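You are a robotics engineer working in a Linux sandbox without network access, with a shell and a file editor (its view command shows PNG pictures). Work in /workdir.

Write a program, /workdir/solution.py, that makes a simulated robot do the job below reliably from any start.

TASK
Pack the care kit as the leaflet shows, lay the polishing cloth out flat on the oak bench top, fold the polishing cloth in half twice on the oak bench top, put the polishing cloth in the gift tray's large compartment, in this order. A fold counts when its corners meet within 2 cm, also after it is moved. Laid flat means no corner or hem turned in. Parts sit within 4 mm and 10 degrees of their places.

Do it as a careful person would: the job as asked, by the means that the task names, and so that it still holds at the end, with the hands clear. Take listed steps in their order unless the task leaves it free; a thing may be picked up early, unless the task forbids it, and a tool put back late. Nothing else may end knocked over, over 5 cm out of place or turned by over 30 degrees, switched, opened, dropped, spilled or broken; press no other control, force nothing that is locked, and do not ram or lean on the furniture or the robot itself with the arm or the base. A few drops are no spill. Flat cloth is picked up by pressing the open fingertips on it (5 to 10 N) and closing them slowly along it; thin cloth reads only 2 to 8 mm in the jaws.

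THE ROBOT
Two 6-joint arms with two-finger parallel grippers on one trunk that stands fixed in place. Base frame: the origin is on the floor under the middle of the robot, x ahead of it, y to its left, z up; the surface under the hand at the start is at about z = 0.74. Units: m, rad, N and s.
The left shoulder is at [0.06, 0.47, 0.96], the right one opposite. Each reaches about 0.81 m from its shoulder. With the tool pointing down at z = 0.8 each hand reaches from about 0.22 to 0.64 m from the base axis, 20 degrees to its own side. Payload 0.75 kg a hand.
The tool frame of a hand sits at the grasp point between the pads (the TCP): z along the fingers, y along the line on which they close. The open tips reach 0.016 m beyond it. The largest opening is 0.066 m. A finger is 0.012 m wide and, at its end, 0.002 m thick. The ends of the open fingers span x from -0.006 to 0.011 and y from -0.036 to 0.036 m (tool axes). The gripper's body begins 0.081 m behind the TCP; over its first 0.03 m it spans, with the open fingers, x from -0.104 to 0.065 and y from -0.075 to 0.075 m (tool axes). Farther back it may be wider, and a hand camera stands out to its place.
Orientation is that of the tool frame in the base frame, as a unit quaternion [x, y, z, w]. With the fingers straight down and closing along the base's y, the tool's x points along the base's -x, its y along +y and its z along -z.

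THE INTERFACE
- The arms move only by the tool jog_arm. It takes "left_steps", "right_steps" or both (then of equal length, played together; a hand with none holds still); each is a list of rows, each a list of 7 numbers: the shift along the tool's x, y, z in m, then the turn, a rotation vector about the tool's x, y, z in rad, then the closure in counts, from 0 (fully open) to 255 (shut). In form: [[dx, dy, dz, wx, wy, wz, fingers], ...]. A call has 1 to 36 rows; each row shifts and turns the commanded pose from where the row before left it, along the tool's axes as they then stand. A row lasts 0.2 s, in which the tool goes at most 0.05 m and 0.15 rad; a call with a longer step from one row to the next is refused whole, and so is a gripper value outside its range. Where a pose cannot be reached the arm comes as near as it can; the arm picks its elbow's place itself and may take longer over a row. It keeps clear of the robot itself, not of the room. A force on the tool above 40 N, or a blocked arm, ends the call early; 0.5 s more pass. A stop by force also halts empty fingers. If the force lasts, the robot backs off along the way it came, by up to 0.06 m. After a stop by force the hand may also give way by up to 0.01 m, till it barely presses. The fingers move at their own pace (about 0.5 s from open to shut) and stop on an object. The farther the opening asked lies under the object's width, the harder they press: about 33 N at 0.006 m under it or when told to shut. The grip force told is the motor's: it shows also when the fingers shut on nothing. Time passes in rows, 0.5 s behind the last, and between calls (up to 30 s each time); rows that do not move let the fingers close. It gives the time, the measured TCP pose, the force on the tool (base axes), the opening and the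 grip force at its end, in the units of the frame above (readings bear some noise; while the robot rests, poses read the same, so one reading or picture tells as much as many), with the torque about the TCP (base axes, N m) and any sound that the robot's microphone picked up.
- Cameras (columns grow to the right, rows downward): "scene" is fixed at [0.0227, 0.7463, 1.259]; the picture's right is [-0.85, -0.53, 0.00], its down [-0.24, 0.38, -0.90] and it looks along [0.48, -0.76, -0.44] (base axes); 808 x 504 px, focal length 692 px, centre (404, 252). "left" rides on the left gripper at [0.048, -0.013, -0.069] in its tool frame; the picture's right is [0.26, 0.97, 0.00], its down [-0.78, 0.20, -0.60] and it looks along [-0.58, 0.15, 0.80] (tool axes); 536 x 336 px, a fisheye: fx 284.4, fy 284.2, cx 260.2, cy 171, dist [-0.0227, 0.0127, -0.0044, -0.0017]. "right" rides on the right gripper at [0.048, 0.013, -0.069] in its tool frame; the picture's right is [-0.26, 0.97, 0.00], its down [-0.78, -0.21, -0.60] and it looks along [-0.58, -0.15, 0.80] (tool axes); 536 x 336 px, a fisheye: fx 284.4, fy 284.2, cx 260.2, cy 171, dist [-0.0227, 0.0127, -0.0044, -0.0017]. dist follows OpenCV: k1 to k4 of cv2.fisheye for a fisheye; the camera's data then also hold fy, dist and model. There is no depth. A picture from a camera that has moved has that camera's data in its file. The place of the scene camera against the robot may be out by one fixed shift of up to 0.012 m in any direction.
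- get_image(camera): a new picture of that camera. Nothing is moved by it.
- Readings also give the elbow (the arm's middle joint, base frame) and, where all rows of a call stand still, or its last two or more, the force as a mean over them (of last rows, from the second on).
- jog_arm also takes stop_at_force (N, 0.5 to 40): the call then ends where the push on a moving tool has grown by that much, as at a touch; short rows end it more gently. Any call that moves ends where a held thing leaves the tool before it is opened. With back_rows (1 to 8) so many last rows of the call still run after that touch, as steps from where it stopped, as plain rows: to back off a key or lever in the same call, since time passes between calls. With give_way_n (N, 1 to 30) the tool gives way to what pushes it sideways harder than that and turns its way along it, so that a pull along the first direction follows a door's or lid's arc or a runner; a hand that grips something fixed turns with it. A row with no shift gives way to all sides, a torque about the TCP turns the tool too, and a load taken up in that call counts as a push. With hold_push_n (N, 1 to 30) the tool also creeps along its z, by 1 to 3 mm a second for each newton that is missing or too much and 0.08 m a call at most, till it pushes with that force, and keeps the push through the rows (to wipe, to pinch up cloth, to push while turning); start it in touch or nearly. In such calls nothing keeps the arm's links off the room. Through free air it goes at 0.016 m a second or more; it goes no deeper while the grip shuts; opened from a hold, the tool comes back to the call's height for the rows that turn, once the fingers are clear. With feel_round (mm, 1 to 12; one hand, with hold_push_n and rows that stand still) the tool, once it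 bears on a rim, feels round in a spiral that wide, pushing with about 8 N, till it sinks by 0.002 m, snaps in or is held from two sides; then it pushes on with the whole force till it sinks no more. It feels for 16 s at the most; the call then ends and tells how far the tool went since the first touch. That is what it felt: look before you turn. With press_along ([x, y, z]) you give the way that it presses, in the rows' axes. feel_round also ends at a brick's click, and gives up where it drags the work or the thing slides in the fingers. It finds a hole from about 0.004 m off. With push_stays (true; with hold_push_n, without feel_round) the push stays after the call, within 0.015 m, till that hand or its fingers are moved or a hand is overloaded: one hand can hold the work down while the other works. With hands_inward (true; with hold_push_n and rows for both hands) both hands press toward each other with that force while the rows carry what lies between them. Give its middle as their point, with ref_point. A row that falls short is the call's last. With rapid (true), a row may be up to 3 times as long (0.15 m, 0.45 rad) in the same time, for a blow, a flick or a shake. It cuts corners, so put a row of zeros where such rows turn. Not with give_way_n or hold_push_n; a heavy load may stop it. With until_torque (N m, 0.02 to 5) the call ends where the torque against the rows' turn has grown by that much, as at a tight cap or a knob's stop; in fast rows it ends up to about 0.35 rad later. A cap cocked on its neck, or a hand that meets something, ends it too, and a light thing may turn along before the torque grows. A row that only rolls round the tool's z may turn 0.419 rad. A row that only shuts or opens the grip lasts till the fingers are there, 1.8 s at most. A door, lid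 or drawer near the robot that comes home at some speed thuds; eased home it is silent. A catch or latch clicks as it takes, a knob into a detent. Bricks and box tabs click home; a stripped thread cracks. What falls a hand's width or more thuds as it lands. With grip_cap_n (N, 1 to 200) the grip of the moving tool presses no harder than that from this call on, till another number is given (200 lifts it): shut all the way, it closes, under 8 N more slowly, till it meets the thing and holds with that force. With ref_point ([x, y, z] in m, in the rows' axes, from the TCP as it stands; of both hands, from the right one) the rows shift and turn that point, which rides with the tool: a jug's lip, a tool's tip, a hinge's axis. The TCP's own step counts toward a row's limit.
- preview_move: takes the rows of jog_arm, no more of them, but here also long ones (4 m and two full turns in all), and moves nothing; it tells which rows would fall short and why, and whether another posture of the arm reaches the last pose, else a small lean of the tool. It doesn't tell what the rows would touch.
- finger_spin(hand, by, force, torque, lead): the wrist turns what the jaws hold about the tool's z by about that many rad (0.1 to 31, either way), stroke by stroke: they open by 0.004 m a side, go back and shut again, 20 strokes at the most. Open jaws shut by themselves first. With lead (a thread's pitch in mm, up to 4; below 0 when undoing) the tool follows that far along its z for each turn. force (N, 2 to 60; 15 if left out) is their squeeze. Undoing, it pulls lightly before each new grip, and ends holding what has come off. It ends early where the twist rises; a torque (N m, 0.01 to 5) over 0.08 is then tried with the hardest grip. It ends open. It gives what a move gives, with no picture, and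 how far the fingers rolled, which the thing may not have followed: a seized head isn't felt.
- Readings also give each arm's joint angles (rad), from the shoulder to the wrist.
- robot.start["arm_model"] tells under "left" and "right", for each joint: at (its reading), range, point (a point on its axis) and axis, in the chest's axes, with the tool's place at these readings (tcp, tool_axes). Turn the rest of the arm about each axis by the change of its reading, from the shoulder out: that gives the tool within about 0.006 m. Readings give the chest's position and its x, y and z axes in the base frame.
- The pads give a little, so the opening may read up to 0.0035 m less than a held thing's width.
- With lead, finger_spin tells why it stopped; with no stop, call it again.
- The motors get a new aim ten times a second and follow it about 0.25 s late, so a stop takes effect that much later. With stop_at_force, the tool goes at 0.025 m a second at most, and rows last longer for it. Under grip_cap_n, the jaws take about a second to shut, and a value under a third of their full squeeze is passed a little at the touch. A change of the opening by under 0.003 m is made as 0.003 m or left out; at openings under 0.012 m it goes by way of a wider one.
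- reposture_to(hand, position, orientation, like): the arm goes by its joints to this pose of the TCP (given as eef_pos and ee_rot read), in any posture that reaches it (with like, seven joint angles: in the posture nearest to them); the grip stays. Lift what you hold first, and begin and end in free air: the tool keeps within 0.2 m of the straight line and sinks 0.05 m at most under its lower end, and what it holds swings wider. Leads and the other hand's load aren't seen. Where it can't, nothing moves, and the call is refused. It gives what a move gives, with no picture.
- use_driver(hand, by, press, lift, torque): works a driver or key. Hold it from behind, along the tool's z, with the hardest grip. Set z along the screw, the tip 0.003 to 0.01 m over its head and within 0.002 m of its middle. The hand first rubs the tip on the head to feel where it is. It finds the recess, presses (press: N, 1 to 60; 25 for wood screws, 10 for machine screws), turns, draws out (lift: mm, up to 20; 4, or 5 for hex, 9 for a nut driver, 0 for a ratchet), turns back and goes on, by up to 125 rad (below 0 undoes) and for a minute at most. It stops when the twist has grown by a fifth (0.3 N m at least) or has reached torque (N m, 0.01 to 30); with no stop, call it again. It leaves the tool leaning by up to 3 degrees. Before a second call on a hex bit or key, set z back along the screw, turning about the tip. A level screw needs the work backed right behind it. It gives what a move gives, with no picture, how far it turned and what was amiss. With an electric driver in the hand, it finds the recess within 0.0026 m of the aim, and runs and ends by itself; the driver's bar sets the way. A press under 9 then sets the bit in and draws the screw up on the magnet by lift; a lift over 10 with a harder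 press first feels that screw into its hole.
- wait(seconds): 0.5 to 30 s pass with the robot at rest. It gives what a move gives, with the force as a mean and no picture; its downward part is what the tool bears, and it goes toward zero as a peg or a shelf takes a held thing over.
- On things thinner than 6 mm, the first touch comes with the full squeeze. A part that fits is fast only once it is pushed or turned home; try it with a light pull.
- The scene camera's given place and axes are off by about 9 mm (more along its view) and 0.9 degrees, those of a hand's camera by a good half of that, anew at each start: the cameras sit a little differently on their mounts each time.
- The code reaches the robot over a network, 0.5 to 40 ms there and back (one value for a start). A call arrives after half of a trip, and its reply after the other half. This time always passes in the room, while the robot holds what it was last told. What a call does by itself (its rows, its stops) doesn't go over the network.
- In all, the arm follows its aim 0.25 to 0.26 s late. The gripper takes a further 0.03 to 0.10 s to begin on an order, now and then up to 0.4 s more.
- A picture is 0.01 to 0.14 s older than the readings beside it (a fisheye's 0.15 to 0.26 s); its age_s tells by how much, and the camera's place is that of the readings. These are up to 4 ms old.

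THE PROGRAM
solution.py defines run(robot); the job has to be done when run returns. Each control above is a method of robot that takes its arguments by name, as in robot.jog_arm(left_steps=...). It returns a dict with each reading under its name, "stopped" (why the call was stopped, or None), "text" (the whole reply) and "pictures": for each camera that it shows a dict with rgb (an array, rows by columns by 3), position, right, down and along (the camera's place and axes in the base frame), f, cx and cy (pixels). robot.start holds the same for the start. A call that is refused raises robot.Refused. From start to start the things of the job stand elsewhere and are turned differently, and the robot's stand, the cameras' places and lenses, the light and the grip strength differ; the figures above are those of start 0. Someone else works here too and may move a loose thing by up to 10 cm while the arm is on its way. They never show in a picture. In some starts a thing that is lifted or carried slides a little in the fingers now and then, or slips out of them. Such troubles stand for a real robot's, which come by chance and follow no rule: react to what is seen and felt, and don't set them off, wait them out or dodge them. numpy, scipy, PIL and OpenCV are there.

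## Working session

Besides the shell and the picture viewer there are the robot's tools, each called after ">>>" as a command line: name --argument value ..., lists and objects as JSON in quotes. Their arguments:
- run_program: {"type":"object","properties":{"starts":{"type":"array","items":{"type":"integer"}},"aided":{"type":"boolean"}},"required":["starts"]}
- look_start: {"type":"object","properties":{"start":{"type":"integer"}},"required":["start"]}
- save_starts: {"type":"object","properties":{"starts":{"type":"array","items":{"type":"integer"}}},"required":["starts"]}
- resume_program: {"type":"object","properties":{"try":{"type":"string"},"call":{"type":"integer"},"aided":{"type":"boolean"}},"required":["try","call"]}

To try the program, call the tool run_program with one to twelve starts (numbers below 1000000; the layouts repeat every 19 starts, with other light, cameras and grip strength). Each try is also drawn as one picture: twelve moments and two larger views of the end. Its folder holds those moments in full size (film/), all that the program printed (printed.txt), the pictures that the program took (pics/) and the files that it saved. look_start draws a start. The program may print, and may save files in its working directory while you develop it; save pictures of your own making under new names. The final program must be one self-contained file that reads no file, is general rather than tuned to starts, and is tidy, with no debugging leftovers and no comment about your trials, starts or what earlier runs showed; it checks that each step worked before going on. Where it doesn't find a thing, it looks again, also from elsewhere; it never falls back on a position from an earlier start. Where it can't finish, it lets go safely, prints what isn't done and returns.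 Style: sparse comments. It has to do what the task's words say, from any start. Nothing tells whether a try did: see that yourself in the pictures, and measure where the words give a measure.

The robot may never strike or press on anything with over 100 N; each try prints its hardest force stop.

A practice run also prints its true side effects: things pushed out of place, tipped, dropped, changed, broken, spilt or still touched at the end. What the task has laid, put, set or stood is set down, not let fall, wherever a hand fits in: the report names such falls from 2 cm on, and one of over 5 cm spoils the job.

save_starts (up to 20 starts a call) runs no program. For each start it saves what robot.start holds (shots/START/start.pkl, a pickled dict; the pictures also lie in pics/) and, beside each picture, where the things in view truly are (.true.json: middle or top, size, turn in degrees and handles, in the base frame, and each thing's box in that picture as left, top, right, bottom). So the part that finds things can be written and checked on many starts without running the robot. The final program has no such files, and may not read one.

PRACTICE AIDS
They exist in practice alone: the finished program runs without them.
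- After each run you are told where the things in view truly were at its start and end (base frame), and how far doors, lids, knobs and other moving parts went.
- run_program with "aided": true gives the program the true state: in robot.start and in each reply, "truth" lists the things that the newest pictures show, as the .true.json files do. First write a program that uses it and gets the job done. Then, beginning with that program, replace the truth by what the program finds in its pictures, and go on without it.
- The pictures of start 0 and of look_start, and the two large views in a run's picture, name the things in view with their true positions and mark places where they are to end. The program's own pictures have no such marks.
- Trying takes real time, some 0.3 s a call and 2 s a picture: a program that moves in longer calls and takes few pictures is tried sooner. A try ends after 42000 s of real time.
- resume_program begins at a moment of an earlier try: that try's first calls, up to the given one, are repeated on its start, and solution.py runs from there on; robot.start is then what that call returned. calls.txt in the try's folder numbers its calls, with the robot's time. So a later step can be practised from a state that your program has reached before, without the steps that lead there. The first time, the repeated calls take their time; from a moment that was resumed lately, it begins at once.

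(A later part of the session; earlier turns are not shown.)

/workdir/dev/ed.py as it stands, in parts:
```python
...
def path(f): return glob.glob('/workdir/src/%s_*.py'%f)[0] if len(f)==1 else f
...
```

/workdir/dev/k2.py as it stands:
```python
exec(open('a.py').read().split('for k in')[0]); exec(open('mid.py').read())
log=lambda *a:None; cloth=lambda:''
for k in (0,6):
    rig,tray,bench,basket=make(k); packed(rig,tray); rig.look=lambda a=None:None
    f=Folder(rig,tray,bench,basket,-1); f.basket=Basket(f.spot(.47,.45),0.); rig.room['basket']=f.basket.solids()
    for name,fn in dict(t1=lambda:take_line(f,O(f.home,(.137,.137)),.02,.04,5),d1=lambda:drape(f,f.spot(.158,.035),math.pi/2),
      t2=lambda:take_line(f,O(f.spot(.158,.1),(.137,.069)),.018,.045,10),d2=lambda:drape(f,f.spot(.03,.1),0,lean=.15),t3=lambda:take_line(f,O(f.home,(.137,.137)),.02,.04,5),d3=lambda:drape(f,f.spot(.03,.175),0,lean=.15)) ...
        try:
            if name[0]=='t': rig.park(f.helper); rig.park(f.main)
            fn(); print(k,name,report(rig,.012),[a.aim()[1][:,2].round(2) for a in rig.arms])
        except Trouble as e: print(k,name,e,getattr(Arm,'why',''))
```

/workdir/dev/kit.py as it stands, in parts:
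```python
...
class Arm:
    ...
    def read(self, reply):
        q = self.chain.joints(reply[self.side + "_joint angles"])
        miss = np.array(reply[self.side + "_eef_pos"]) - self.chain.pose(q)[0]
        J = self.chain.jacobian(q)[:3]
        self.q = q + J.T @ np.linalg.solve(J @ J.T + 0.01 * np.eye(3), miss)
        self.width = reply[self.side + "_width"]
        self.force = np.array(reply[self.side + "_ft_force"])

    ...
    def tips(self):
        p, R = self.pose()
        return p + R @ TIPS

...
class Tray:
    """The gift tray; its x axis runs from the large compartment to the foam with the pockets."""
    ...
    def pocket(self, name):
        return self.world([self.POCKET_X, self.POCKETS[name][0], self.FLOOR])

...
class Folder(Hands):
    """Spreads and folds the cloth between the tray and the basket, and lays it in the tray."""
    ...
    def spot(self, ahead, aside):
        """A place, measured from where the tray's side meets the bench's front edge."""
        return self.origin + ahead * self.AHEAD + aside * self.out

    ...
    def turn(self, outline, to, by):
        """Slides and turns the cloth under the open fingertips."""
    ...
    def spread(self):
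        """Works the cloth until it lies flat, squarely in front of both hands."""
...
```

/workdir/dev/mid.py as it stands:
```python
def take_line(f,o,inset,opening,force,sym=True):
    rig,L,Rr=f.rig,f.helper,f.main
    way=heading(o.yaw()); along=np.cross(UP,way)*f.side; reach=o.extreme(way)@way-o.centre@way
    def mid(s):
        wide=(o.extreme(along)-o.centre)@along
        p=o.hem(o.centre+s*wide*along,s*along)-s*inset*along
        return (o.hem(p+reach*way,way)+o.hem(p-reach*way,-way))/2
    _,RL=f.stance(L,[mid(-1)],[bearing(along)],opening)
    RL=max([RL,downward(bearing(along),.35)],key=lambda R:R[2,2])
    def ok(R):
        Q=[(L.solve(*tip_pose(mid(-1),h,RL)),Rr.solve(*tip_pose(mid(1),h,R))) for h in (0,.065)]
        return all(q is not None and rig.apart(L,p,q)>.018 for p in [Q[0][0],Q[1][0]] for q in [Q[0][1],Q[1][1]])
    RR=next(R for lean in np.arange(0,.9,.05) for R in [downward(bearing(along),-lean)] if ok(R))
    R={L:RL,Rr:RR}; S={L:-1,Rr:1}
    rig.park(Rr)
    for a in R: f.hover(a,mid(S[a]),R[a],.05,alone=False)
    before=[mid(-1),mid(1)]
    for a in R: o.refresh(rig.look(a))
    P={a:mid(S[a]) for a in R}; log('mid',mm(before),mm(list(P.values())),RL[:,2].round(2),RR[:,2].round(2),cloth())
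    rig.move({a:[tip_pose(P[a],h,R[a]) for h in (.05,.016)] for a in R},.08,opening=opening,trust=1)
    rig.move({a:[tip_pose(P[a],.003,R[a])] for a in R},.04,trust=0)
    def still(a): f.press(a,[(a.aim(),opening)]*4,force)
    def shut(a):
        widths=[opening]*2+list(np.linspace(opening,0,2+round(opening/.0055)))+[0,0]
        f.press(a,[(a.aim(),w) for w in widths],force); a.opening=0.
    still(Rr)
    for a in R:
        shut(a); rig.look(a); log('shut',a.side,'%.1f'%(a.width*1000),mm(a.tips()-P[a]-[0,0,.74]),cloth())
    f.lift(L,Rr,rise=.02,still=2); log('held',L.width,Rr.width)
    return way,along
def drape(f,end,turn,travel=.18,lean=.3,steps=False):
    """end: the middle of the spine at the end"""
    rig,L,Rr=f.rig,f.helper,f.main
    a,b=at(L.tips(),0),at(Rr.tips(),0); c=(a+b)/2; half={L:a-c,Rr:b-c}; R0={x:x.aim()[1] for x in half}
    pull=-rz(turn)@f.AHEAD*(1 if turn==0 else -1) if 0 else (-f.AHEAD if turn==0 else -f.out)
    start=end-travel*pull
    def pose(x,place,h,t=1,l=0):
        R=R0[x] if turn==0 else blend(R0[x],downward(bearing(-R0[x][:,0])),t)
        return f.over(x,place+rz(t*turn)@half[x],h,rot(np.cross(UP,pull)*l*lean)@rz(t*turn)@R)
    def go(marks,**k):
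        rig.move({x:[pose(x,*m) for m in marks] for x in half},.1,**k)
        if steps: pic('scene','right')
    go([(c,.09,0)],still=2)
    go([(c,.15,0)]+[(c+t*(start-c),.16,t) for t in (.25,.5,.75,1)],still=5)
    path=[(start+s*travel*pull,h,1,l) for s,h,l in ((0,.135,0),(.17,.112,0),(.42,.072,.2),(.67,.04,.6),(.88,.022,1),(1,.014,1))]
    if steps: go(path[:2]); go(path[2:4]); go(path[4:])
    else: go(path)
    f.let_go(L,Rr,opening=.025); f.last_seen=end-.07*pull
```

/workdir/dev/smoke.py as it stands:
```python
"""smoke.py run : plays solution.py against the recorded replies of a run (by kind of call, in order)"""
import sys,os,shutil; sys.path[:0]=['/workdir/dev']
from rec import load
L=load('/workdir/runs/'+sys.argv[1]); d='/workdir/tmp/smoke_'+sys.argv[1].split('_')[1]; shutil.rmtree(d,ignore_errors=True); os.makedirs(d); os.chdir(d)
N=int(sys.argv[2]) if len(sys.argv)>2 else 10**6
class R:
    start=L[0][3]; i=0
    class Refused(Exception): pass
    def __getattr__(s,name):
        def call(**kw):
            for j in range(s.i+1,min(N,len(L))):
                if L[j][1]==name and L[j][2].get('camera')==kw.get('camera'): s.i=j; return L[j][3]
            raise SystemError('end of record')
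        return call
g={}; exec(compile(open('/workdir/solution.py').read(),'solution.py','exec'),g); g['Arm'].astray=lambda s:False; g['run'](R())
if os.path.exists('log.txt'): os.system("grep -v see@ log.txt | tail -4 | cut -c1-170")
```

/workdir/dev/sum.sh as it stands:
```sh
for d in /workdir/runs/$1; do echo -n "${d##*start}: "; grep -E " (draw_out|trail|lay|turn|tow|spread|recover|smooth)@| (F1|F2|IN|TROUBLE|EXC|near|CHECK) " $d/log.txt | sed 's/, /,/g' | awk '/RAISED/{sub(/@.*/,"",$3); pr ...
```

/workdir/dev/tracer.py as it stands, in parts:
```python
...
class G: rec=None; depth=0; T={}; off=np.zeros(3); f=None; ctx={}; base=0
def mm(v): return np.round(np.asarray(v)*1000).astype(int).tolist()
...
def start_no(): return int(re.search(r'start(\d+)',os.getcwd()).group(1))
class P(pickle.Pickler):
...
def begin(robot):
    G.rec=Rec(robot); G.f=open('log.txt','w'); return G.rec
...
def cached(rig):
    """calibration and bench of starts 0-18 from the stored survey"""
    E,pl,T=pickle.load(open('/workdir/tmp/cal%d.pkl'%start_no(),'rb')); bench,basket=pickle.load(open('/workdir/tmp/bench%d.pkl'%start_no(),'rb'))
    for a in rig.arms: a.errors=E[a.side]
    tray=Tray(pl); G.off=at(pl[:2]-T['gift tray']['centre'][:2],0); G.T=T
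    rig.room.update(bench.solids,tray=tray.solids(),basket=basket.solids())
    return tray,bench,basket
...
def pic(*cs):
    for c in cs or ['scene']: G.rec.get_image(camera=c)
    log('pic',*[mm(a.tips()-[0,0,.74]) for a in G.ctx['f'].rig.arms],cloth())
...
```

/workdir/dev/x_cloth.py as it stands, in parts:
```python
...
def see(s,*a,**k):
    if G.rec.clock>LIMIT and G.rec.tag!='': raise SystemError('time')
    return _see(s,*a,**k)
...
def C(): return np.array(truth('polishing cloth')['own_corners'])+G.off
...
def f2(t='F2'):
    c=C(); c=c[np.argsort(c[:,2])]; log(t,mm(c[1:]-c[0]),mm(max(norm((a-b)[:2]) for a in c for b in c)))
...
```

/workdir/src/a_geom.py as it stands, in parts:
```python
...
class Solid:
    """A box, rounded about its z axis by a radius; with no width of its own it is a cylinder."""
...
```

View /workdir/tmp/m.png

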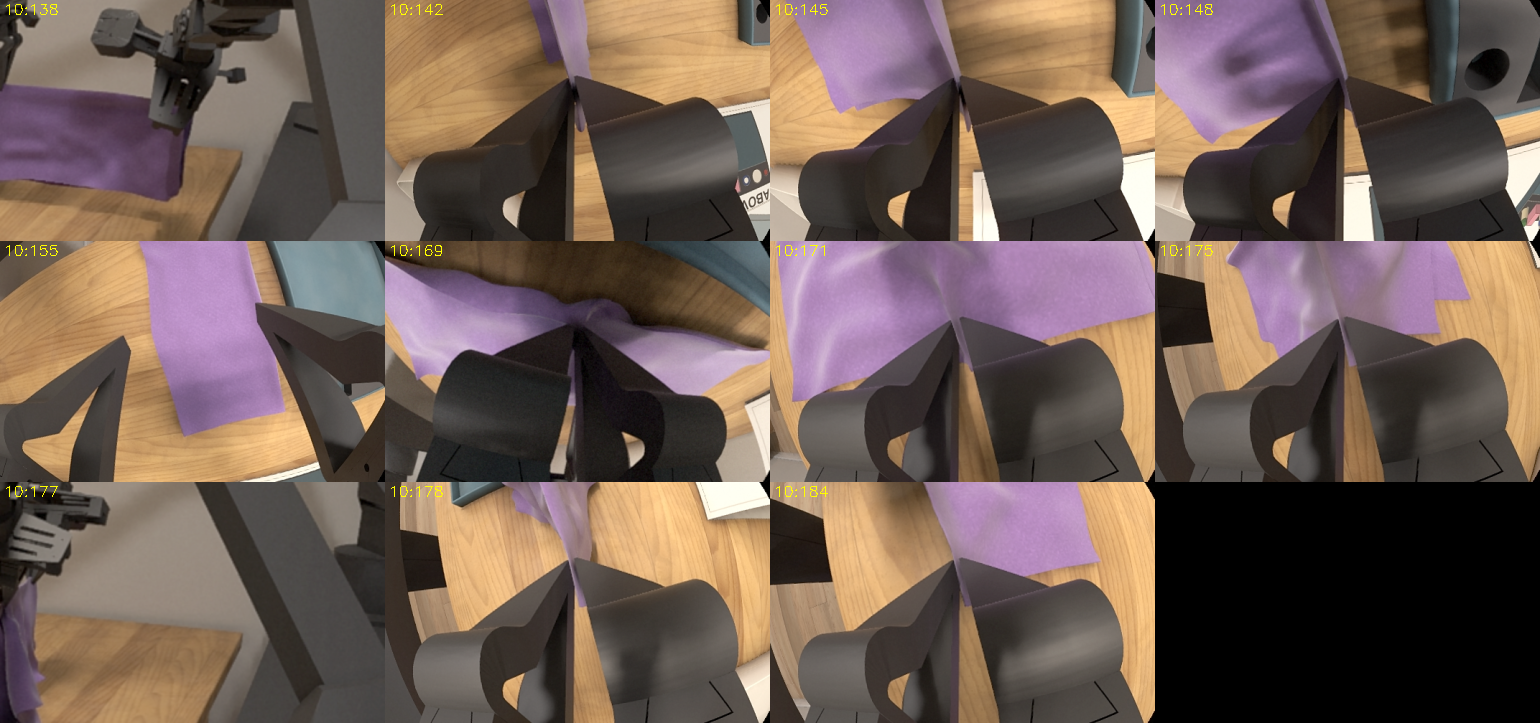

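```bash
cd /workdir/dev; for d in ../runs/081_*; do grep " spread@" $d/log.txt | grep -v RAISED | head -1 | sed 's/.*\[\[/[[/'; done; python3 - <<'E'
s=open('mid.py').read()
s=s.replace("sym=True","order=1").replace("    still(Rr)\n    for a in R:\n","    log('down',*[mm(a.tips()-P[a]-[0,0,.74]) for a in R]); still(list(R)[::order][1])\n    for a in list(R)[::order]:\n")
s=s.replace("        if steps: pic('scene','right')","        pic('right')").replace("    if steps: go(path[:2]); go(path[2:4]); go(path[4:])\n    else: go(path)","    go(path)")
open('mid.py','w').write(s)
E
cat > x_m.py <<'E'
exec(open('/workdir/dev/x_cloth.py').read().split('#MAIN')[0]); exec(open('/workdir/dev/mid.py').read())
def pairs(t):
    c=C(); b=min(([c[0]-c[1],c[3]-c[2]],[c[0]-c[3],c[1]-c[2]]),key=lambda r:max(map(norm,r))); log(t,mm(b))
LIMIT=620
def setup(robot):
    rig=Rig(begin(robot)); tray,bench,basket=cached(rig)
    rig.room['parts']=[Solid(tray.pocket(n)+UP*h/2,np.eye(3),(0,0,h/2),rad) for n,rad,h in zip(Tray.POCKETS,(.01,.022,.015,.025,.01),(.064,.048,.076,.046,.064))]
    f=Folder(rig,tray,bench,basket,-1); G.ctx=dict(f=f,home=basket,quiet=('basket','walls')); f.last_seen=basket.place
    return f
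#MAIN
@guarded
def run(robot):
    f=setup(robot); rig=f.rig; k=start_no()
    o=f.spread()
    take_line(f,o,.02,.04,5); drape(f,f.spot(.158,.038),math.pi/2)
    o=f.see(.25); pairs('F1'); par=[(.06,10),(.06,20),(.066,5),(.05,20)][k%4]; log('CHECK',par)
    take_line(f,o,.02,*par,-1); drape(f,f.spot(.03,.105),0,lean=.15)
    o=f.see(.2); f2()
    f.turn(o,f.spot(.14,.2),-1.57); o=f.see(.2); f2('IN')
E
cp x_m.py ../solution.py; python3 k2.py 2>&1 | tail -3; sed -i 's/^log=/pic=lambda *a:0; log=/' k2.py; python3 k2.py | grep -c d; python3 smoke.py 065_start1
```

```text
[[572,-354,1],[561,-91,9],[297,-81,15],[297,-351,10]] 0.98
[[567,-348,1],[571,-79,2],[294,-69,2],[291,-338,8]] 0.99
[[560,-358,1],[548,-95,23],[289,-87,12],[286,-348,5]] 0.98
[[550,-346,1],[535,-83,15],[274,-67,1],[274,-342,4]] 1.00
[[569,-342,1],[560,-74,1],[289,-76,10],[293,-346,3]] 0.97
[[565,-353,1],[559,-77,1],[283,-86,3],[288,-354,1]] 0.99
[[573,-347,1],[566,-81,2],[291,-87,17],[297,-349,11]] 0.98
[[563,-347,2],[562,-75,5],[285,-74,3],[287,-342,9]] 0.99
[[558,-352,1],[553,-80,1],[276,-76,1],[282,-349,1]] 0.99
[[554,-350,1],[548,-78,3],[275,-83,12],[284,-346,6]] 0.99
[[564,-71,1],[295,-82,1],[285,-345,5],[558,-344,1]] 0.98
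  File "<string>", line 43, in drape
  File "<string>", line 42, in go
NameError: name 'pic' is not defined
6
 159  318   tow@154   w30.0/11.9 [[621,-380,1],[618,-104,1],[340,-114,3],[352,-381,5]] 0.98
 170  338   tow@165   w30.0/11.6 [[566,-346,1],[558,-74,1],[280,-80,2],[290,-348,3]] 0.99
 176  346  spread@0  share 0.93 c[421, -208] short 12  w30.0/65.6 [[566,-346,1],[558,-74,1],[280,-80,2],[290,-348,3]] 0.99
 181  356  EXC Trouble("the cloth's hem is not where it was") [('run', 15), ('take_line', 19), ('mid', 7), ('hem', 1620)]
```

>>> run_program --starts '[0,1,2,3,4,5,6,7,8,13,14,15]' --aided true

```text
start 0: the program ran to its end; ended at 375 s after 185 calls; force stops 0; side effects: care basket was pushed out of place; picture: runs/084_start0/film.png
truly, at the start (base frame, m): silver dip jar middle [0.445, 0.251, 0.772], turned 136.0 degrees; gem wash bottle middle [0.594, 0.18, 0.755], turned -173.0 degrees; rouge stick middle [0.316, 0.266, 0.78], turned 77.0 degrees; polish stick middle [0.387, 0.24, 0.78], turned 2.0 degrees; buffing block middle [0.367, 0.295, 0.771], turned 167.0 degrees; polishing cloth middle [0.572, -0.428, 0.759], its own corners [[0.676, -0.353, 0.781], [0.496, -0.334, 0.745], [0.464, -0.491, 0.745], [0.646, -0.5, 0.747]], 40% lying open; oak bench top top [0.645, 0.085, 0.74], turned -90.0 degrees; gift tray's large compartment top [0.396, 0.085, 0.745], turned -90.0 degrees; care goods board middle [0.44, 0.265, 0.744], turned -90.0 degrees; gift tray middle [0.43, 0.085, 0.753], turned -90.0 degrees; care kit leaflet middle [0.77, 0.198, 0.873], turned -87.0 degrees
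truly, at the end (base frame, m): silver dip jar middle [0.445, 0.251, 0.772], turned 136.0 degrees; gem wash bottle middle [0.594, 0.18, 0.755], turned -173.0 degrees; rouge stick middle [0.316, 0.266, 0.78], turned 77.0 degrees; polish stick middle [0.387, 0.24, 0.78], turned 2.0 degrees; buffing block middle [0.367, 0.295, 0.771], turned 167.0 degrees; polishing cloth middle [0.396, -0.213, 0.748], its own corners [[0.358, -0.314, 0.743], [0.345, -0.277, 0.741], [0.335, -0.245, 0.741], [0.338, -0.293, 0.746]], 28% lying open; oak bench top top [0.645, 0.085, 0.74], turned -90.0 degrees; gift tray's large compartment top [0.396, 0.085, 0.745], turned -90.0 degrees; gift tray middle [0.43, 0.085, 0.753], turned -90.0 degrees; care goods board middle [0.44, 0.265, 0.744], turned -90.0 degrees; small basket middle [0.718, -0.481, 0.77], turned -90.0 degrees

start 1: the program ran to its end; ended at 625 s after 308 calls; force stops 0; side effects: care basket was pushed out of place; picture: runs/084_start1/film.png
truly, at the start (base frame, m): silver dip jar middle [0.44, 0.313, 0.769], turned 39.0 degrees; gem wash bottle middle [0.545, 0.292, 0.786], turned 25.0 degrees; rouge stick middle [0.502, 0.267, 0.78], turned -91.0 degrees; polish stick middle [0.381, 0.28, 0.78], turned 82.0 degrees; buffing block middle [0.295, 0.286, 0.771], turned -71.0 degrees; polishing cloth middle [0.577, -0.387, 0.759], its own corners [[0.698, -0.346, 0.781], [0.531, -0.275, 0.745], [0.455, -0.415, 0.745], [0.626, -0.478, 0.747]], 41% lying open; oak bench top top [0.645, 0.085, 0.74], turned -90.0 degrees; gift tray's large compartment top [0.396, 0.085, 0.745], turned -90.0 degrees; gift tray middle [0.43, 0.085, 0.753], turned -90.0 degrees; care goods board middle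 [0.435, 0.267, 0.744], turned -91.0 degrees; small basket middle [0.574, -0.384, 0.77], turned -119.0 degrees
truly, at the end (base frame, m): silver dip jar middle [0.44, 0.313, 0.769], turned 39.0 degrees; gem wash bottle middle [0.545, 0.292, 0.786], turned 25.0 degrees; rouge stick middle [0.502, 0.267, 0.78], turned -91.0 degrees; polish stick middle [0.381, 0.28, 0.78], turned 82.0 degrees; buffing block middle [0.295, 0.286, 0.771], turned -71.0 degrees; polishing cloth middle [0.36, -0.226, 0.741], its own corners [[0.492, -0.378, 0.741], [0.233, -0.347, 0.724], [0.234, -0.08, 0.739], [0.489, -0.108, 0.741]], 98% lying open; oak bench top top [0.645, 0.085, 0.74], turned -90.0 degrees; gift tray's large compartment top [0.396, 0.085, 0.745], turned -90.0 degrees; gift tray middle [0.43, 0.085, 0.753], turned -90.0 degrees; care goods board middle [0.435, 0.267, 0.744], turned -91.0 degrees

start 2: the program ran to its end; ended at 403 s after 187 calls; force stops 0; side effects: care basket was pushed out of place; picture: runs/084_start2/film.png
truly, at the start (base frame, m): silver dip jar middle [0.404, 0.24, 0.772], turned 163.0 degrees; gem wash bottle middle [0.562, 0.265, 0.786], turned -90.0 degrees; rouge stick middle [0.507, 0.265, 0.78], turned -90.0 degrees; polish stick middle [0.352, 0.351, 0.75], turned -180.0 degrees; buffing block middle [0.305, 0.242, 0.771], turned -4.0 degrees; polishing cloth middle [0.484, -0.341, 0.759], its own corners [[0.559, -0.238, 0.781], [0.382, -0.275, 0.745], [0.4, -0.434, 0.745], [0.576, -0.387, 0.747]], 41% lying open; oak bench top top [0.645, 0.085, 0.74], turned -90.0 degrees; gift tray's large compartment top [0.396, 0.085, 0.745], turned -90.0 degrees; gift tray middle [0.43, 0.085, 0.753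], turned -90.0 degrees; care goods board middle [0.44, 0.265, 0.744], turned -90.0 degrees; small basket middle [0.48, -0.34, 0.77], turned -84.0 degrees
truly, at the end (base frame, m): silver dip jar middle [0.404, 0.24, 0.772], turned 163.0 degrees; gem wash bottle middle [0.562, 0.265, 0.786], turned -90.0 degrees; rouge stick middle [0.507, 0.265, 0.78], turned -90.0 degrees; polish stick middle [0.352, 0.351, 0.75], turned -180.0 degrees; buffing block middle [0.305, 0.242, 0.771], turned -4.0 degrees; polishing cloth middle [0.397, -0.217, 0.746], its own corners [[0.393, -0.331, 0.747], [0.405, -0.274, 0.742], [0.317, -0.259, 0.741], [0.318, -0.277, 0.749]], 33% lying open; oak bench top top [0.645, 0.085, 0.74], turned -90.0 degrees; gift tray's large compartment top [0.396, 0.085, 0.745], turned -90.0 degrees; gift tray middle [0.43, 0.085, 0.753], turned -90.0 degrees; care goods board middle [0.44, 0.265, 0.744], turned -90.0 degrees; teal t-shirt middle [0.627, 0.63, 0.766], its own corners (two of the hem, then the upper outer ends) [[0.604, 0.685, 0.746], [0.651, 0.66, 0.742], [0.593, 0.621, 0.741], [0.773, 0.632, 0.747]], the middle of its top edge [0.665, 0.591, 0.742], 20% lying open; small basket middle [0.719, -0.475, 0.77], turned -89.0 degrees

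start 3: the program ran to its end; ended at 400 s after 198 calls; force stops 0; side effects: care basket was pushed out of place; picture: runs/084_start3/film.png
truly, at the start (base frame, m): silver dip jar middle [0.446, 0.293, 0.772], turned 47.0 degrees; gem wash bottle middle [0.625, 0.213, 0.778], turned 59.0 degrees; rouge stick middle [0.556, 0.27, 0.78], turned -42.0 degrees; polish stick middle [0.342, 0.206, 0.77], turned -174.0 degrees; buffing block middle [0.355, 0.333, 0.751], turned 110.0 degrees; polishing cloth middle [0.482, -0.459, 0.759], its own corners [[0.591, -0.393, 0.781], [0.413, -0.36, 0.745], [0.369, -0.514, 0.745], [0.55, -0.537, 0.747]], 40% lying open; oak bench top top [0.645, 0.085, 0.74], turned -90.0 degrees; gift tray's large compartment top [0.396, 0.085, 0.745], turned -90.0 degrees; gift tray middle [0.43, 0.085, 0.753], turned -90.0 degrees; small basket middle [0.479, -0.457, 0.77], turned -106.0 degrees; teal t-shirt middle [0.627, 0.63, 0.766], its own corners (two of the hem, then the upper outer ends) [[0.604, 0.685, 0.746], [0.651, 0.66, 0.742], [0.593, 0.621, 0.741], [0.773, 0.632, 0.747]], the middle of its top edge [0.665, 0.591, 0.742], 20% lying open
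truly, at the end (base frame, m): silver dip jar middle [0.446, 0.293, 0.772], turned 47.0 degrees; gem wash bottle middle [0.625, 0.213, 0.778], turned 59.0 degrees; rouge stick middle [0.556, 0.27, 0.78], turned -42.0 degrees; polish stick middle [0.342, 0.206, 0.77], turned -174.0 degrees; buffing block middle [0.355, 0.333, 0.751], turned 110.0 degrees; polishing cloth middle [0.397, -0.217, 0.748], its own corners [[0.327, -0.301, 0.741], [0.354, -0.248, 0.745], [0.322, -0.246, 0.741], [0.327, -0.286, 0.743]], 27% lying open; oak bench top top [0.645, 0.085, 0.74], turned -90.0 degrees; gift tray's large compartment top [0.396, 0.085, 0.745], turned -90.0 degrees; gift tray middle [0.43, 0.085, 0.753], turned -90.0 degrees; care goods board middle [0.44, 0.265, 0.744], turned -90.0 degrees; care kit leaflet middle [0.779, 0.037, 0.873], turned -91.0 degrees; teal t-shirt middle [0.627, 0.63, 0.766], its own corners (two of the hem, then the upper outer ends) [[0.604, 0.685, 0.746], [0.651, 0.66, 0.742], [0.593, 0.621, 0.741], [0.773, 0.632, 0.747]], the middle of its top edge [0.665, 0.591, 0.742], 20% lying open

start 4: the program ran to its end; ended at 377 s after 185 calls; force stops 0; side effects: care basket was pushed out of place; picture: runs/084_start4/film.png
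truly, at the start (base frame, m): silver dip jar middle [0.443, 0.265, 0.772], turned -90.0 degrees; gem wash bottle middle [0.636, 0.238, 0.755], turned 85.0 degrees; rouge stick middle [0.386, 0.287, 0.78], turned -91.0 degrees; polish stick middle [0.538, 0.344, 0.75], turned -180.0 degrees; buffing block middle [0.326, 0.265, 0.771], turned -90.0 degrees; polishing cloth middle [0.523, -0.386, 0.759], its own corners [[0.632, -0.319, 0.781], [0.454, -0.287, 0.745], [0.411, -0.441, 0.745], [0.592, -0.463, 0.747]], 40% lying open; oak bench top top [0.645, 0.085, 0.74], turned -90.0 degrees; gift tray's large compartment top [0.396, 0.085, 0.745], turned -90.0 degrees; gift tray middle [0.43, 0.085, 0.753], turned -90.0 degrees; care goods board middle [0.44, 0.265, 0.744], turned -90.0 degrees; small basket middle [0.52, -0.384, 0.77], turned -106.0 degrees
truly, at the end (base frame, m): silver dip jar middle [0.443, 0.265, 0.772], turned -90.0 degrees; gem wash bottle middle [0.636, 0.238, 0.755], turned 85.0 degrees; rouge stick middle [0.386, 0.287, 0.78], turned -91.0 degrees; polish stick middle [0.538, 0.344, 0.75], turned -180.0 degrees; buffing block middle [0.326, 0.265, 0.771], turned -90.0 degrees; polishing cloth middle [0.394, -0.218, 0.746], its own corners [[0.379, -0.328, 0.742], [0.351, -0.289, 0.744], [0.311, -0.256, 0.741], [0.316, -0.279, 0.744]], 33% lying open; oak bench top top [0.645, 0.085, 0.74], turned -90.0 degrees; gift tray's large compartment top [0.396, 0.085, 0.745], turned -90.0 degrees; gift tray middle [0.43, 0.085, 0.753], turned -90.0 degrees; care goods board middle [0.44, 0.265, 0.744], turned -90.0 degrees; small basket middle [0.715, -0.479, 0.77], turned -90.0 degrees

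start 5: the program ran to its end; ended at 343 s after 171 calls; force stops 0; side effects: care basket was pushed out of place; care cloth is still touched; picture: runs/084_start5/film.png
truly, at the start (base frame, m): silver dip jar middle [0.326, 0.266, 0.772], turned 96.0 degrees; gem wash bottle middle [0.583, 0.298, 0.786], turned 19.0 degrees; rouge stick middle [0.394, 0.249, 0.78], turned 176.0 degrees; polish stick middle [0.406, 0.348, 0.75], turned 2.0 degrees; buffing block middle [0.524, 0.285, 0.771], turned 37.0 degrees; polishing cloth middle [0.583, -0.443, 0.759], its own corners [[0.709, -0.42, 0.781], [0.555, -0.325, 0.745], [0.458, -0.453, 0.745], [0.619, -0.54, 0.747]], 41% lying open; oak bench top top [0.645, 0.085, 0.74], turned -90.0 degrees; gift tray's large compartment top [0.396, 0.085, 0.745], turned -90.0 degrees; care goods board middle [0.453, 0.269, 0.744], turned -88.0 degrees; gift tray middle [0.43, 0.085, 0.753], turned -90.0 degrees; care kit leaflet middle [0.785, 0.101, 0.873], turned -94.0 degrees
truly, at the end (base frame, m): silver dip jar middle [0.326, 0.266, 0.772], turned 96.0 degrees; gem wash bottle middle [0.583, 0.298, 0.786], turned 19.0 degrees; rouge stick middle [0.394, 0.249, 0.78], turned 176.0 degrees; polish stick middle [0.406, 0.348, 0.75], turned 2.0 degrees; buffing block middle [0.524, 0.285, 0.771], turned 37.0 degrees; polishing cloth middle [0.409, -0.129, 0.769], its own corners [[0.519, -0.184, 0.742], [0.317, -0.197, 0.741], [0.343, -0.216, 0.741], [0.49, -0.199, 0.744]], 38% lying open; oak bench top top [0.645, 0.085, 0.74], turned -90.0 degrees; gift tray's large compartment top [0.396, 0.085, 0.745], turned -90.0 degrees; gift tray middle [0.43, 0.085, 0.753], turned -90.0 degrees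; care goods board middle [0.453, 0.269, 0.744], turned -88.0 degrees; care kit leaflet middle [0.785, 0.101, 0.873], turned -94.0 degrees; small basket middle [0.722, -0.484, 0.77], turned -90.0 degrees

start 6: the program ran to its end; ended at 368 s after 190 calls; force stops 0; side effects: care basket was pushed out of place; picture: runs/084_start6/film.png
truly, at the start (base frame, m): silver dip jar middle [0.398, 0.268, 0.772], turned -91.0 degrees; gem wash bottle middle [0.582, 0.235, 0.757], turned -102.0 degrees; rouge stick middle [0.452, 0.318, 0.772], turned 114.0 degrees; polish stick middle [0.323, 0.208, 0.768], turned 129.0 degrees; buffing block middle [0.283, 0.32, 0.768], turned -52.0 degrees; polishing cloth middle [0.525, -0.379, 0.759], its own corners [[0.608, -0.282, 0.781], [0.429, -0.306, 0.745], [0.435, -0.466, 0.745], [0.614, -0.431, 0.747]], 40% lying open; oak bench top top [0.595, 0.085, 0.74], turned -90.0 degrees; gift tray's large compartment top [0.346, 0.085, 0.745], turned -90.0 degrees; gift tray middle [0.38, 0.085, 0.753], turned -90.0 degrees; care goods board middle [0.394, 0.268, 0.744], turned -91.0 degrees; care kit leaflet middle [0.736, 0.131, 0.873], turned -79.0 degrees; small basket middle [0.522, -0.378, 0.77], turned -88.0 degrees
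truly, at the end (base frame, m): silver dip jar middle [0.398, 0.268, 0.772], turned -91.0 degrees; gem wash bottle middle [0.582, 0.235, 0.757], turned -102.0 degrees; rouge stick middle [0.452, 0.318, 0.772], turned 114.0 degrees; polish stick middle [0.323, 0.208, 0.768], turned 129.0 degrees; buffing block middle [0.283, 0.32, 0.768], turned -52.0 degrees; polishing cloth middle [0.412, -0.12, 0.743], its own corners [[0.563, -0.168, 0.741], [0.286, -0.192, 0.741], [0.282, -0.195, 0.747], [0.55, -0.182, 0.746]], 53% lying open; oak bench top top [0.595, 0.085, 0.74], turned -90.0 degrees; gift tray middle [0.38, 0.085, 0.753], turned -90.0 degrees; care goods board middle [0.394, 0.268, 0.744], turned -91.0 degrees

start 7: the program ran to its end; ended at 436 s after 211 calls; force stops 0; side effects: care basket was pushed out of place; picture: runs/084_start7/film.png
truly, at the start (base frame, m): silver dip jar middle [0.443, 0.265, 0.772], turned -90.0 degrees; gem wash bottle middle [0.558, 0.294, 0.786], turned 25.0 degrees; rouge stick middle [0.544, 0.214, 0.772], turned -174.0 degrees; polish stick middle [0.38, 0.206, 0.77], turned 6.0 degrees; buffing block middle [0.326, 0.265, 0.771], turned -90.0 degrees; polishing cloth middle [0.691, -0.315, 0.759], its own corners [[0.796, -0.241, 0.781], [0.616, -0.22, 0.745], [0.582, -0.377, 0.745], [0.764, -0.387, 0.747]], 40% lying open; oak bench top top [0.645, 0.085, 0.74], turned -90.0 degrees; gift tray's large compartment top [0.396, 0.085, 0.745], turned -90.0 degrees; teal t-shirt middle [0.627, 0.63, 0.766], its own corners (two of the hem, then the upper outer ends) [[0.604, 0.685, 0.746], [0.651, 0.66, 0.742], [0.593, 0.621, 0.741], [0.773, 0.632, 0.747]], the middle of its top edge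 [0.665, 0.591, 0.742], 20% lying open; gift tray middle [0.43, 0.085, 0.753], turned -90.0 degrees
truly, at the end (base frame, m): silver dip jar middle [0.443, 0.265, 0.772], turned -90.0 degrees; gem wash bottle middle [0.558, 0.294, 0.786], turned 25.0 degrees; rouge stick middle [0.544, 0.214, 0.772], turned -174.0 degrees; polish stick middle [0.38, 0.206, 0.77], turned 6.0 degrees; buffing block middle [0.326, 0.265, 0.771], turned -90.0 degrees; polishing cloth middle [0.398, -0.22, 0.748], its own corners [[0.355, -0.312, 0.741], [0.388, -0.301, 0.741], [0.314, -0.263, 0.741], [0.332, -0.282, 0.742]], 28% lying open; oak bench top top [0.645, 0.085, 0.74], turned -90.0 degrees; gift tray's large compartment top [0.396, 0.085, 0.745], turned -90.0 degrees; gift tray middle [0.43, 0.085, 0.753], turned -90.0 degrees; care goods board middle [0.44, 0.265, 0.744], turned -90.0 degrees; small basket middle [0.72, -0.476, 0.77], turned -90.0 degrees; teal t-shirt middle [0.627, 0.63, 0.766], its own corners (two of the hem, then the upper outer ends) [[0.604, 0.685, 0.746], [0.651, 0.66, 0.742], [0.593, 0.621, 0.741], [0.773, 0.632, 0.747]], the middle of its top edge [0.665, 0.591, 0.742], 20% lying open

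start 8: the program ran to its end; ended at 275 s after 131 calls; force stops 0; side effects: care basket was pushed out of place; picture: runs/084_start8/film.png
truly, at the start (base frame, m): silver dip jar middle [0.456, 0.273, 0.772], turned -86.0 degrees; gem wash bottle middle [0.516, 0.283, 0.786], turned 179.0 degrees; rouge stick middle [0.637, 0.207, 0.75], turned -170.0 degrees; polish stick middle [0.403, 0.286, 0.78], turned 180.0 degrees; buffing block middle [0.294, 0.279, 0.769], turned -131.0 degrees; polishing cloth middle [0.633, -0.456, 0.759], its own corners [[0.699, -0.346, 0.781], [0.526, -0.401, 0.745], [0.559, -0.557, 0.745], [0.73, -0.493, 0.747]], 40% lying open; oak bench top top [0.645, 0.085, 0.74], turned -90.0 degrees; gift tray's large compartment top [0.395, 0.085, 0.745], turned -90.0 degrees; teal t-shirt middle [0.627, 0.63, 0.766], its own corners (two of the hem, then the upper outer ends) [[0.604, 0.685, 0.746], [0.651, 0.66, 0.742], [0.593, 0.621, 0.741], [0.773, 0.632, 0.747]], the middle of its top edge [0.665, 0.591, 0.742], 20% lying open; gift tray middle [0.43, 0.085, 0.753], turned -90.0 degrees
truly, at the end (base frame, m): silver dip jar middle [0.456, 0.273, 0.772], turned -86.0 degrees; gem wash bottle middle [0.516, 0.283, 0.786], turned 179.0 degrees; rouge stick middle [0.637, 0.207, 0.75], turned -170.0 degrees; polish stick middle [0.403, 0.286, 0.78], turned 180.0 degrees; polishing cloth middle [0.417, -0.213, 0.742], its own corners [[0.554, -0.36, 0.741], [0.558, -0.091, 0.755], [0.287, -0.077, 0.745], [0.28, -0.346, 0.746]], 98% lying open; oak bench top top [0.645, 0.085, 0.74], turned -90.0 degrees; gift tray's large compartment top [0.395, 0.085, 0.745], turned -90.0 degrees; gift tray middle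 [0.43, 0.085, 0.753], turned -90.0 degrees; care goods board middle [0.453, 0.272, 0.744], turned -86.0 degrees; teal t-shirt middle [0.627, 0.63, 0.766], its own corners (two of the hem, then the upper outer ends) [[0.604, 0.685, 0.746], [0.651, 0.66, 0.742], [0.593, 0.621, 0.741], [0.773, 0.632, 0.747]], the middle of its top edge [0.665, 0.591, 0.742], 20% lying open

start 13: the program ran to its end; ended at 404 s after 198 calls; force stops 0; side effects: care basket was pushed out of place; picture: runs/084_start13/film.png
truly, at the start (base frame, m): silver dip jar middle [0.489, 0.235, 0.772], turned 81.0 degrees; gem wash bottle middle [0.398, 0.267, 0.786], turned -148.0 degrees; rouge stick middle [0.336, 0.341, 0.75], turned 180.0 degrees; polish stick middle [0.285, 0.35, 0.75], turned 6.0 degrees; buffing block middle [0.326, 0.265, 0.771], turned -90.0 degrees; polishing cloth middle [0.705, -0.418, 0.759], its own corners [[0.786, -0.319, 0.781], [0.607, -0.347, 0.745], [0.616, -0.507, 0.745], [0.795, -0.469, 0.747]], 40% lying open; oak bench top top [0.645, 0.085, 0.74], turned -90.0 degrees; gift tray's large compartment top [0.396, 0.085, 0.745], turned -90.0 degrees; gift tray middle [0.43, 0.085, 0.753], turned -90.0 degrees; care goods board middle [0.44, 0.265, 0.744], turned -90.0 degrees
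truly, at the end (base frame, m): silver dip jar middle [0.489, 0.235, 0.772], turned 81.0 degrees; gem wash bottle middle [0.398, 0.267, 0.786], turned -148.0 degrees; rouge stick middle [0.336, 0.341, 0.75], turned 180.0 degrees; polish stick middle [0.285, 0.35, 0.75], turned 6.0 degrees; buffing block middle [0.326, 0.265, 0.771], turned -90.0 degrees; polishing cloth middle [0.397, -0.215, 0.748], its own corners [[0.367, -0.323, 0.742], [0.355, -0.284, 0.741], [0.356, -0.259, 0.741], [0.321, -0.284, 0.741]], 32% lying open; oak bench top top [0.645, 0.085, 0.74], turned -90.0 degrees; gift tray's large compartment top [0.396, 0.085, 0.745], turned -90.0 degrees; gift tray middle [0.43, 0.085, 0.753], turned -90.0 degrees; care goods board middle [0.44, 0.265, 0.744], turned -90.0 degrees; teal t-shirt middle [0.627, 0.63, 0.766], its own corners (two of the hem, then the upper outer ends) [[0.604, 0.685, 0.746], [0.651, 0.66, 0.742], [0.593, 0.621, 0.741], [0.773, 0.632, 0.747]], the middle of its top edge [0.665, 0.591, 0.742], 20% lying open; small basket middle [0.72, -0.476, 0.77], turned -90.0 degrees

start 14: the program ran to its end; ended at 402 s after 192 calls; force stops 0; side effects: care basket was pushed out of place; picture: runs/084_start14/film.png
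truly, at the start (base frame, m): silver dip jar middle [0.396, 0.267, 0.772], turned -87.0 degrees; gem wash bottle middle [0.567, 0.206, 0.755], turned 38.0 degrees; rouge stick middle [0.412, 0.22, 0.772], turned -92.0 degrees; polish stick middle [0.295, 0.251, 0.78], turned 23.0 degrees; buffing block middle [0.489, 0.278, 0.771], turned -87.0 degrees; polishing cloth middle [0.67, -0.454, 0.759], its own corners [[0.745, -0.351, 0.781], [0.568, -0.389, 0.745], [0.587, -0.548, 0.745], [0.763, -0.5, 0.747]], 39% lying open; oak bench top top [0.595, 0.085, 0.74], turned -90.0 degrees; gift tray's large compartment top [0.346, 0.085, 0.745], turned -90.0 degrees; care goods board middle [0.393, 0.267, 0.744], turned -87.0 degrees; gift tray middle [0.38, 0.085, 0.753], turned -90.0 degrees; care kit leaflet middle [0.716, 0.157, 0.873], turned -87.0 degrees
truly, at the end (base frame, m): silver dip jar middle [0.396, 0.267, 0.772], turned -87.0 degrees; gem wash bottle middle [0.567, 0.206, 0.755], turned 38.0 degrees; rouge stick middle [0.412, 0.22, 0.772], turned -92.0 degrees; polish stick middle [0.295, 0.251, 0.78], turned 23.0 degrees; buffing block middle [0.489, 0.278, 0.771], turned -87.0 degrees; polishing cloth middle [0.394, -0.216, 0.748], its own corners [[0.345, -0.319, 0.744], [0.346, -0.275, 0.742], [0.335, -0.272, 0.741], [0.327, -0.286, 0.748]], 29% lying open; oak bench top top [0.595, 0.085, 0.74], turned -90.0 degrees; gift tray's large compartment top [0.346, 0.085, 0.745], turned -90.0 degrees; gift tray middle [0.38, 0.085, 0.753], turned -90.0 degrees; care goods board middle [0.393, 0.267, 0.744], turned -87.0 degrees; small basket middle [0.711, -0.485, 0.77], turned -91.0 degrees

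start 15: the program ran to its end; ended at 561 s after 282 calls; force stops 0; side effects: care basket was pushed out of place; picture: runs/084_start15/film.png
truly, at the start (base frame, m): silver dip jar middle [0.51, 0.313, 0.769], turned 91.0 degrees; gem wash bottle middle [0.389, 0.298, 0.786], turned 175.0 degrees; rouge stick middle [0.514, 0.249, 0.78], turned 118.0 degrees; polish stick middle [0.433, 0.285, 0.78], turned -125.0 degrees; buffing block middle [0.267, 0.323, 0.751], turned -74.0 degrees; polishing cloth middle [0.49, -0.396, 0.759], its own corners [[0.601, -0.333, 0.781], [0.424, -0.295, 0.745], [0.375, -0.447, 0.745], [0.555, -0.476, 0.747]], 40% lying open; oak bench top top [0.645, 0.085, 0.74], turned -90.0 degrees; gift tray's large compartment top [0.396, 0.085, 0.745], turned -90.0 degrees; care goods board middle [0.443, 0.276, 0.744], turned -99.0 degrees; gift tray middle [0.43, 0.085, 0.753], turned -90.0 degrees; small basket middle [0.487, -0.394, 0.77], turned -108.0 degrees; care kit leaflet middle [0.792, 0.153, 0.873], turned -107.0 degrees
truly, at the end (base frame, m): silver dip jar middle [0.51, 0.313, 0.769], turned 91.0 degrees; gem wash bottle middle [0.389, 0.298, 0.786], turned 175.0 degrees; rouge stick middle [0.514, 0.249, 0.78], turned 118.0 degrees; polish stick middle [0.433, 0.285, 0.78], turned -125.0 degrees; buffing block middle [0.267, 0.323, 0.751], turned -74.0 degrees; polishing cloth middle [0.394, -0.216, 0.749], its own corners [[0.33, -0.274, 0.741], [0.337, -0.279, 0.752], [0.338, -0.288, 0.741], [0.336, -0.286, 0.741]], 26% lying open; oak bench top top [0.645, 0.085, 0.74], turned -90.0 degrees; gift tray's large compartment top [0.396, 0.085, 0.745], turned -90.0 degrees; gift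 tray middle [0.43, 0.085, 0.753], turned -90.0 degrees; care goods board middle [0.443, 0.276, 0.744], turned -99.0 degrees; small basket middle [0.718, -0.476, 0.77], turned -91.0 degrees
```

```bash
cd /workdir/dev; sh sum.sh '084_*'; for d in ../runs/084_*; do echo -n "${d##*start}: "; grep -E " (shut|down|held) " $d/log.txt | sed 's/, /,/g' | awk '$3=="shut"{printf "%s %s %s  ",substr($4,1,1),$5,$6} $3=="down"{printf "| %s%s ",$4,$5}'; echo; done
```

```text
0: draw_out41 u41 w98 lay98 w98 FLAT.98(116,t227) {146  F1 [[9,4,-8],[-6,-1,-14]]} {146  CHECK (0.06,10)} {174  F2 [[-31,-9,0],[39,15,2],[18,-5,4]] 74} u28 {185  IN [[-10,32,0],[13,-37,2],[-7,-16,5]] 73} 
1: draw_out43 u44 trail32 u33 trail49 u48 w73 lay73 w79 w78 w79 w78 w78 w78 w97 lay97 w98 w97 !lay !spread {308  EXC SystemError('time') [('run',14),('spread',2029),('open_out',1979),} 
13: draw_out40 u38 u38 w00 lay00 w98 FLAT.98(129,t258) {159  F1 [[7,6,-3],[3,0,-5]]} {159  CHECK (0.06,20)} {187  F2 [[-38,27,0],[-3,28,1],[36,42,1]] 76} u32 {198  IN [[1,25,0],[-34,0,0],[12,-39,1]] 65} 
14: draw_out39 u44 w97 lay97 w99 w98 FLAT.98(125,t251) {153  F1 [[10,5,-5],[5,1,-3]]} {153  CHECK (0.066,5)} {181  F2 [[3,12,1],[47,11,2],[14,-6,8]] 48} u29 {192  IN [[11,-3,1],[10,-47,3],[-8,-14,7]] 48} 
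15: draw_out40 u41 u39 recover38 trail42 u41 trail57 u61 w98 lay98 w98 FLAT.98(215,t422) {243  F1 [[-6,-2,1],[-2,-9,19]]} {243  CHECK (0.05,20)} {271  F2 [[13,7,0],[11,0,0],[5,8,10]] 15} u26 {282  IN [[8,-14,0],[6,-12,0],[7,-5,11]] 16} 
2: draw_out44 u43 w98 lay98 w00 FLAT.00(118,t233) {148  F1 [[2,-1,-10],[-4,-2,-6]]} {148  CHECK (0.066,5)} {176  F2 [[16,89,1],[19,2,9],[72,77,10]] 105} u33 {187  IN [[88,-15,1],[76,-72,6],[1,-18,8]] 105} 
3: draw_out47 u45 u45 w98 lay98 w98 FLAT.98(129,t258) {159  F1 [[10,4,-6],[-1,-2,-9]]} {159  CHECK (0.05,20)} {187  F2 [[-57,-5,0],[-16,1,2],[-55,28,6]] 62} u27 {198  IN [[-5,55,0],[0,15,2],[27,53,4]] 59} 
4: draw_out44 u46 w97 lay97 w99 FLAT.99(118,t235) {146  F1 [[6,0,-5],[2,3,-12]]} {146  CHECK (0.06,10)} {174  F2 [[-69,-63,0],[-35,-24,3],[-45,-57,3]] 93} u33 {185  IN [[68,-72,1],[40,-33,3],[5,-23,3]] 99} 
5: draw_out42 u42 w00 lay00 w00 FLAT.00(127,t249) {157  F1 [[8,2,-4],[5,-2,-7]]} {157  CHECK (0.06,20)} {171  EXC Stopped('an arm has not got to its goal') [('run',17),('drape',43)} 
6: draw_out39 u41 u41 recover41 u41 w99 lay99 w99 FLAT.99(160,t306) {190  F1 [[13,14,-5],[4,3,-6]]} {190  CHECK (0.066,5)} {190  EXC Trouble('the hand has no room at the cloth') [('run',17),('take_li} 
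7: draw_out40 u40 w88 lay88 w99 w99 FLAT.99(144,t289) {172  F1 [[3,-1,-2],[0,1,-3]]} {172  CHECK (0.05,20)} {200  F2 [[-13,30,0],[-48,-54,0],[-26,-23,0]] 91} u28 {211  IN [[33,11,0],[-41,49,0],[-23,30,1]] 83} 
8: draw_out41 u45 w92 lay92 w99 w98 FLAT.98(131,t275) {131  EXC Trouble('the hand has no room at the cloth') [('run',15),('take_li} 
0: | [3,-1,11][0,-1,4] l 3.8 [2,-7,9]  r 3.1 [1,0,4]  | [3,-1,9][0,1,8] r 4.2 [5,4,7]  l 8.1 [4,-11,9]  
1: 
13: | [0,-1,10][0,-1,3] l 2.3 [5,-4,10]  r 2.3 [0,0,3]  | [0,-1,9][2,-1,6] r 2.3 [13,10,6]  l 45.6 [11,-12,10]  
14: | [1,-1,10][0,-1,2] l 2.5 [5,-7,10]  r 2.3 [3,-1,2]  | [1,-2,9][0,-1,6] r 3.4 [4,3,6]  l 3.2 [5,-6,9]  
15: | [2,-1,11][0,0,4] l 2.1 [3,-6,11]  r 2.1 [2,1,3]  | [3,-4,11][2,2,8] r 4.4 [12,11,7]  l 5.5 [8,-21,11]  
2: | [4,-2,11][0,0,4] l 2.0 [7,-6,10]  r 2.7 [2,0,3]  | [1,-3,10][1,0,8] r 3.1 [7,4,7]  l 3.1 [6,-8,10]  
3: | [2,-2,11][-1,0,4] l 2.5 [3,-5,10]  r 2.2 [0,1,3]  | [1,-3,10][1,1,8] r 6.0 [10,11,7]  l 6.9 [11,-18,11]  
4: | [4,-2,10][0,-1,4] l 2.3 [5,-7,10]  r 2.3 [2,0,4]  | [0,-3,9][1,2,7] r 3.4 [6,5,6]  l 6.1 [3,-14,9]  
5: | [2,-1,10][0,1,4] l 2.3 [5,-6,10]  r 3.8 [1,1,4]  | [1,-1,10][1,1,8] r 8.9 [7,10,7]  l 8.2 [9,-18,10]  
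6: | [0,-2,9][-2,0,5] l 2.0 [2,-8,9]  r 3.9 [1,0,5]  
7: | [2,-3,10][0,0,4] l 1.9 [4,-8,10]  r 2.8 [2,0,4]  | [-1,-3,10][1,1,9] r 2.5 [8,10,8]  l 5.9 [10,-19,10]  
8: 
```

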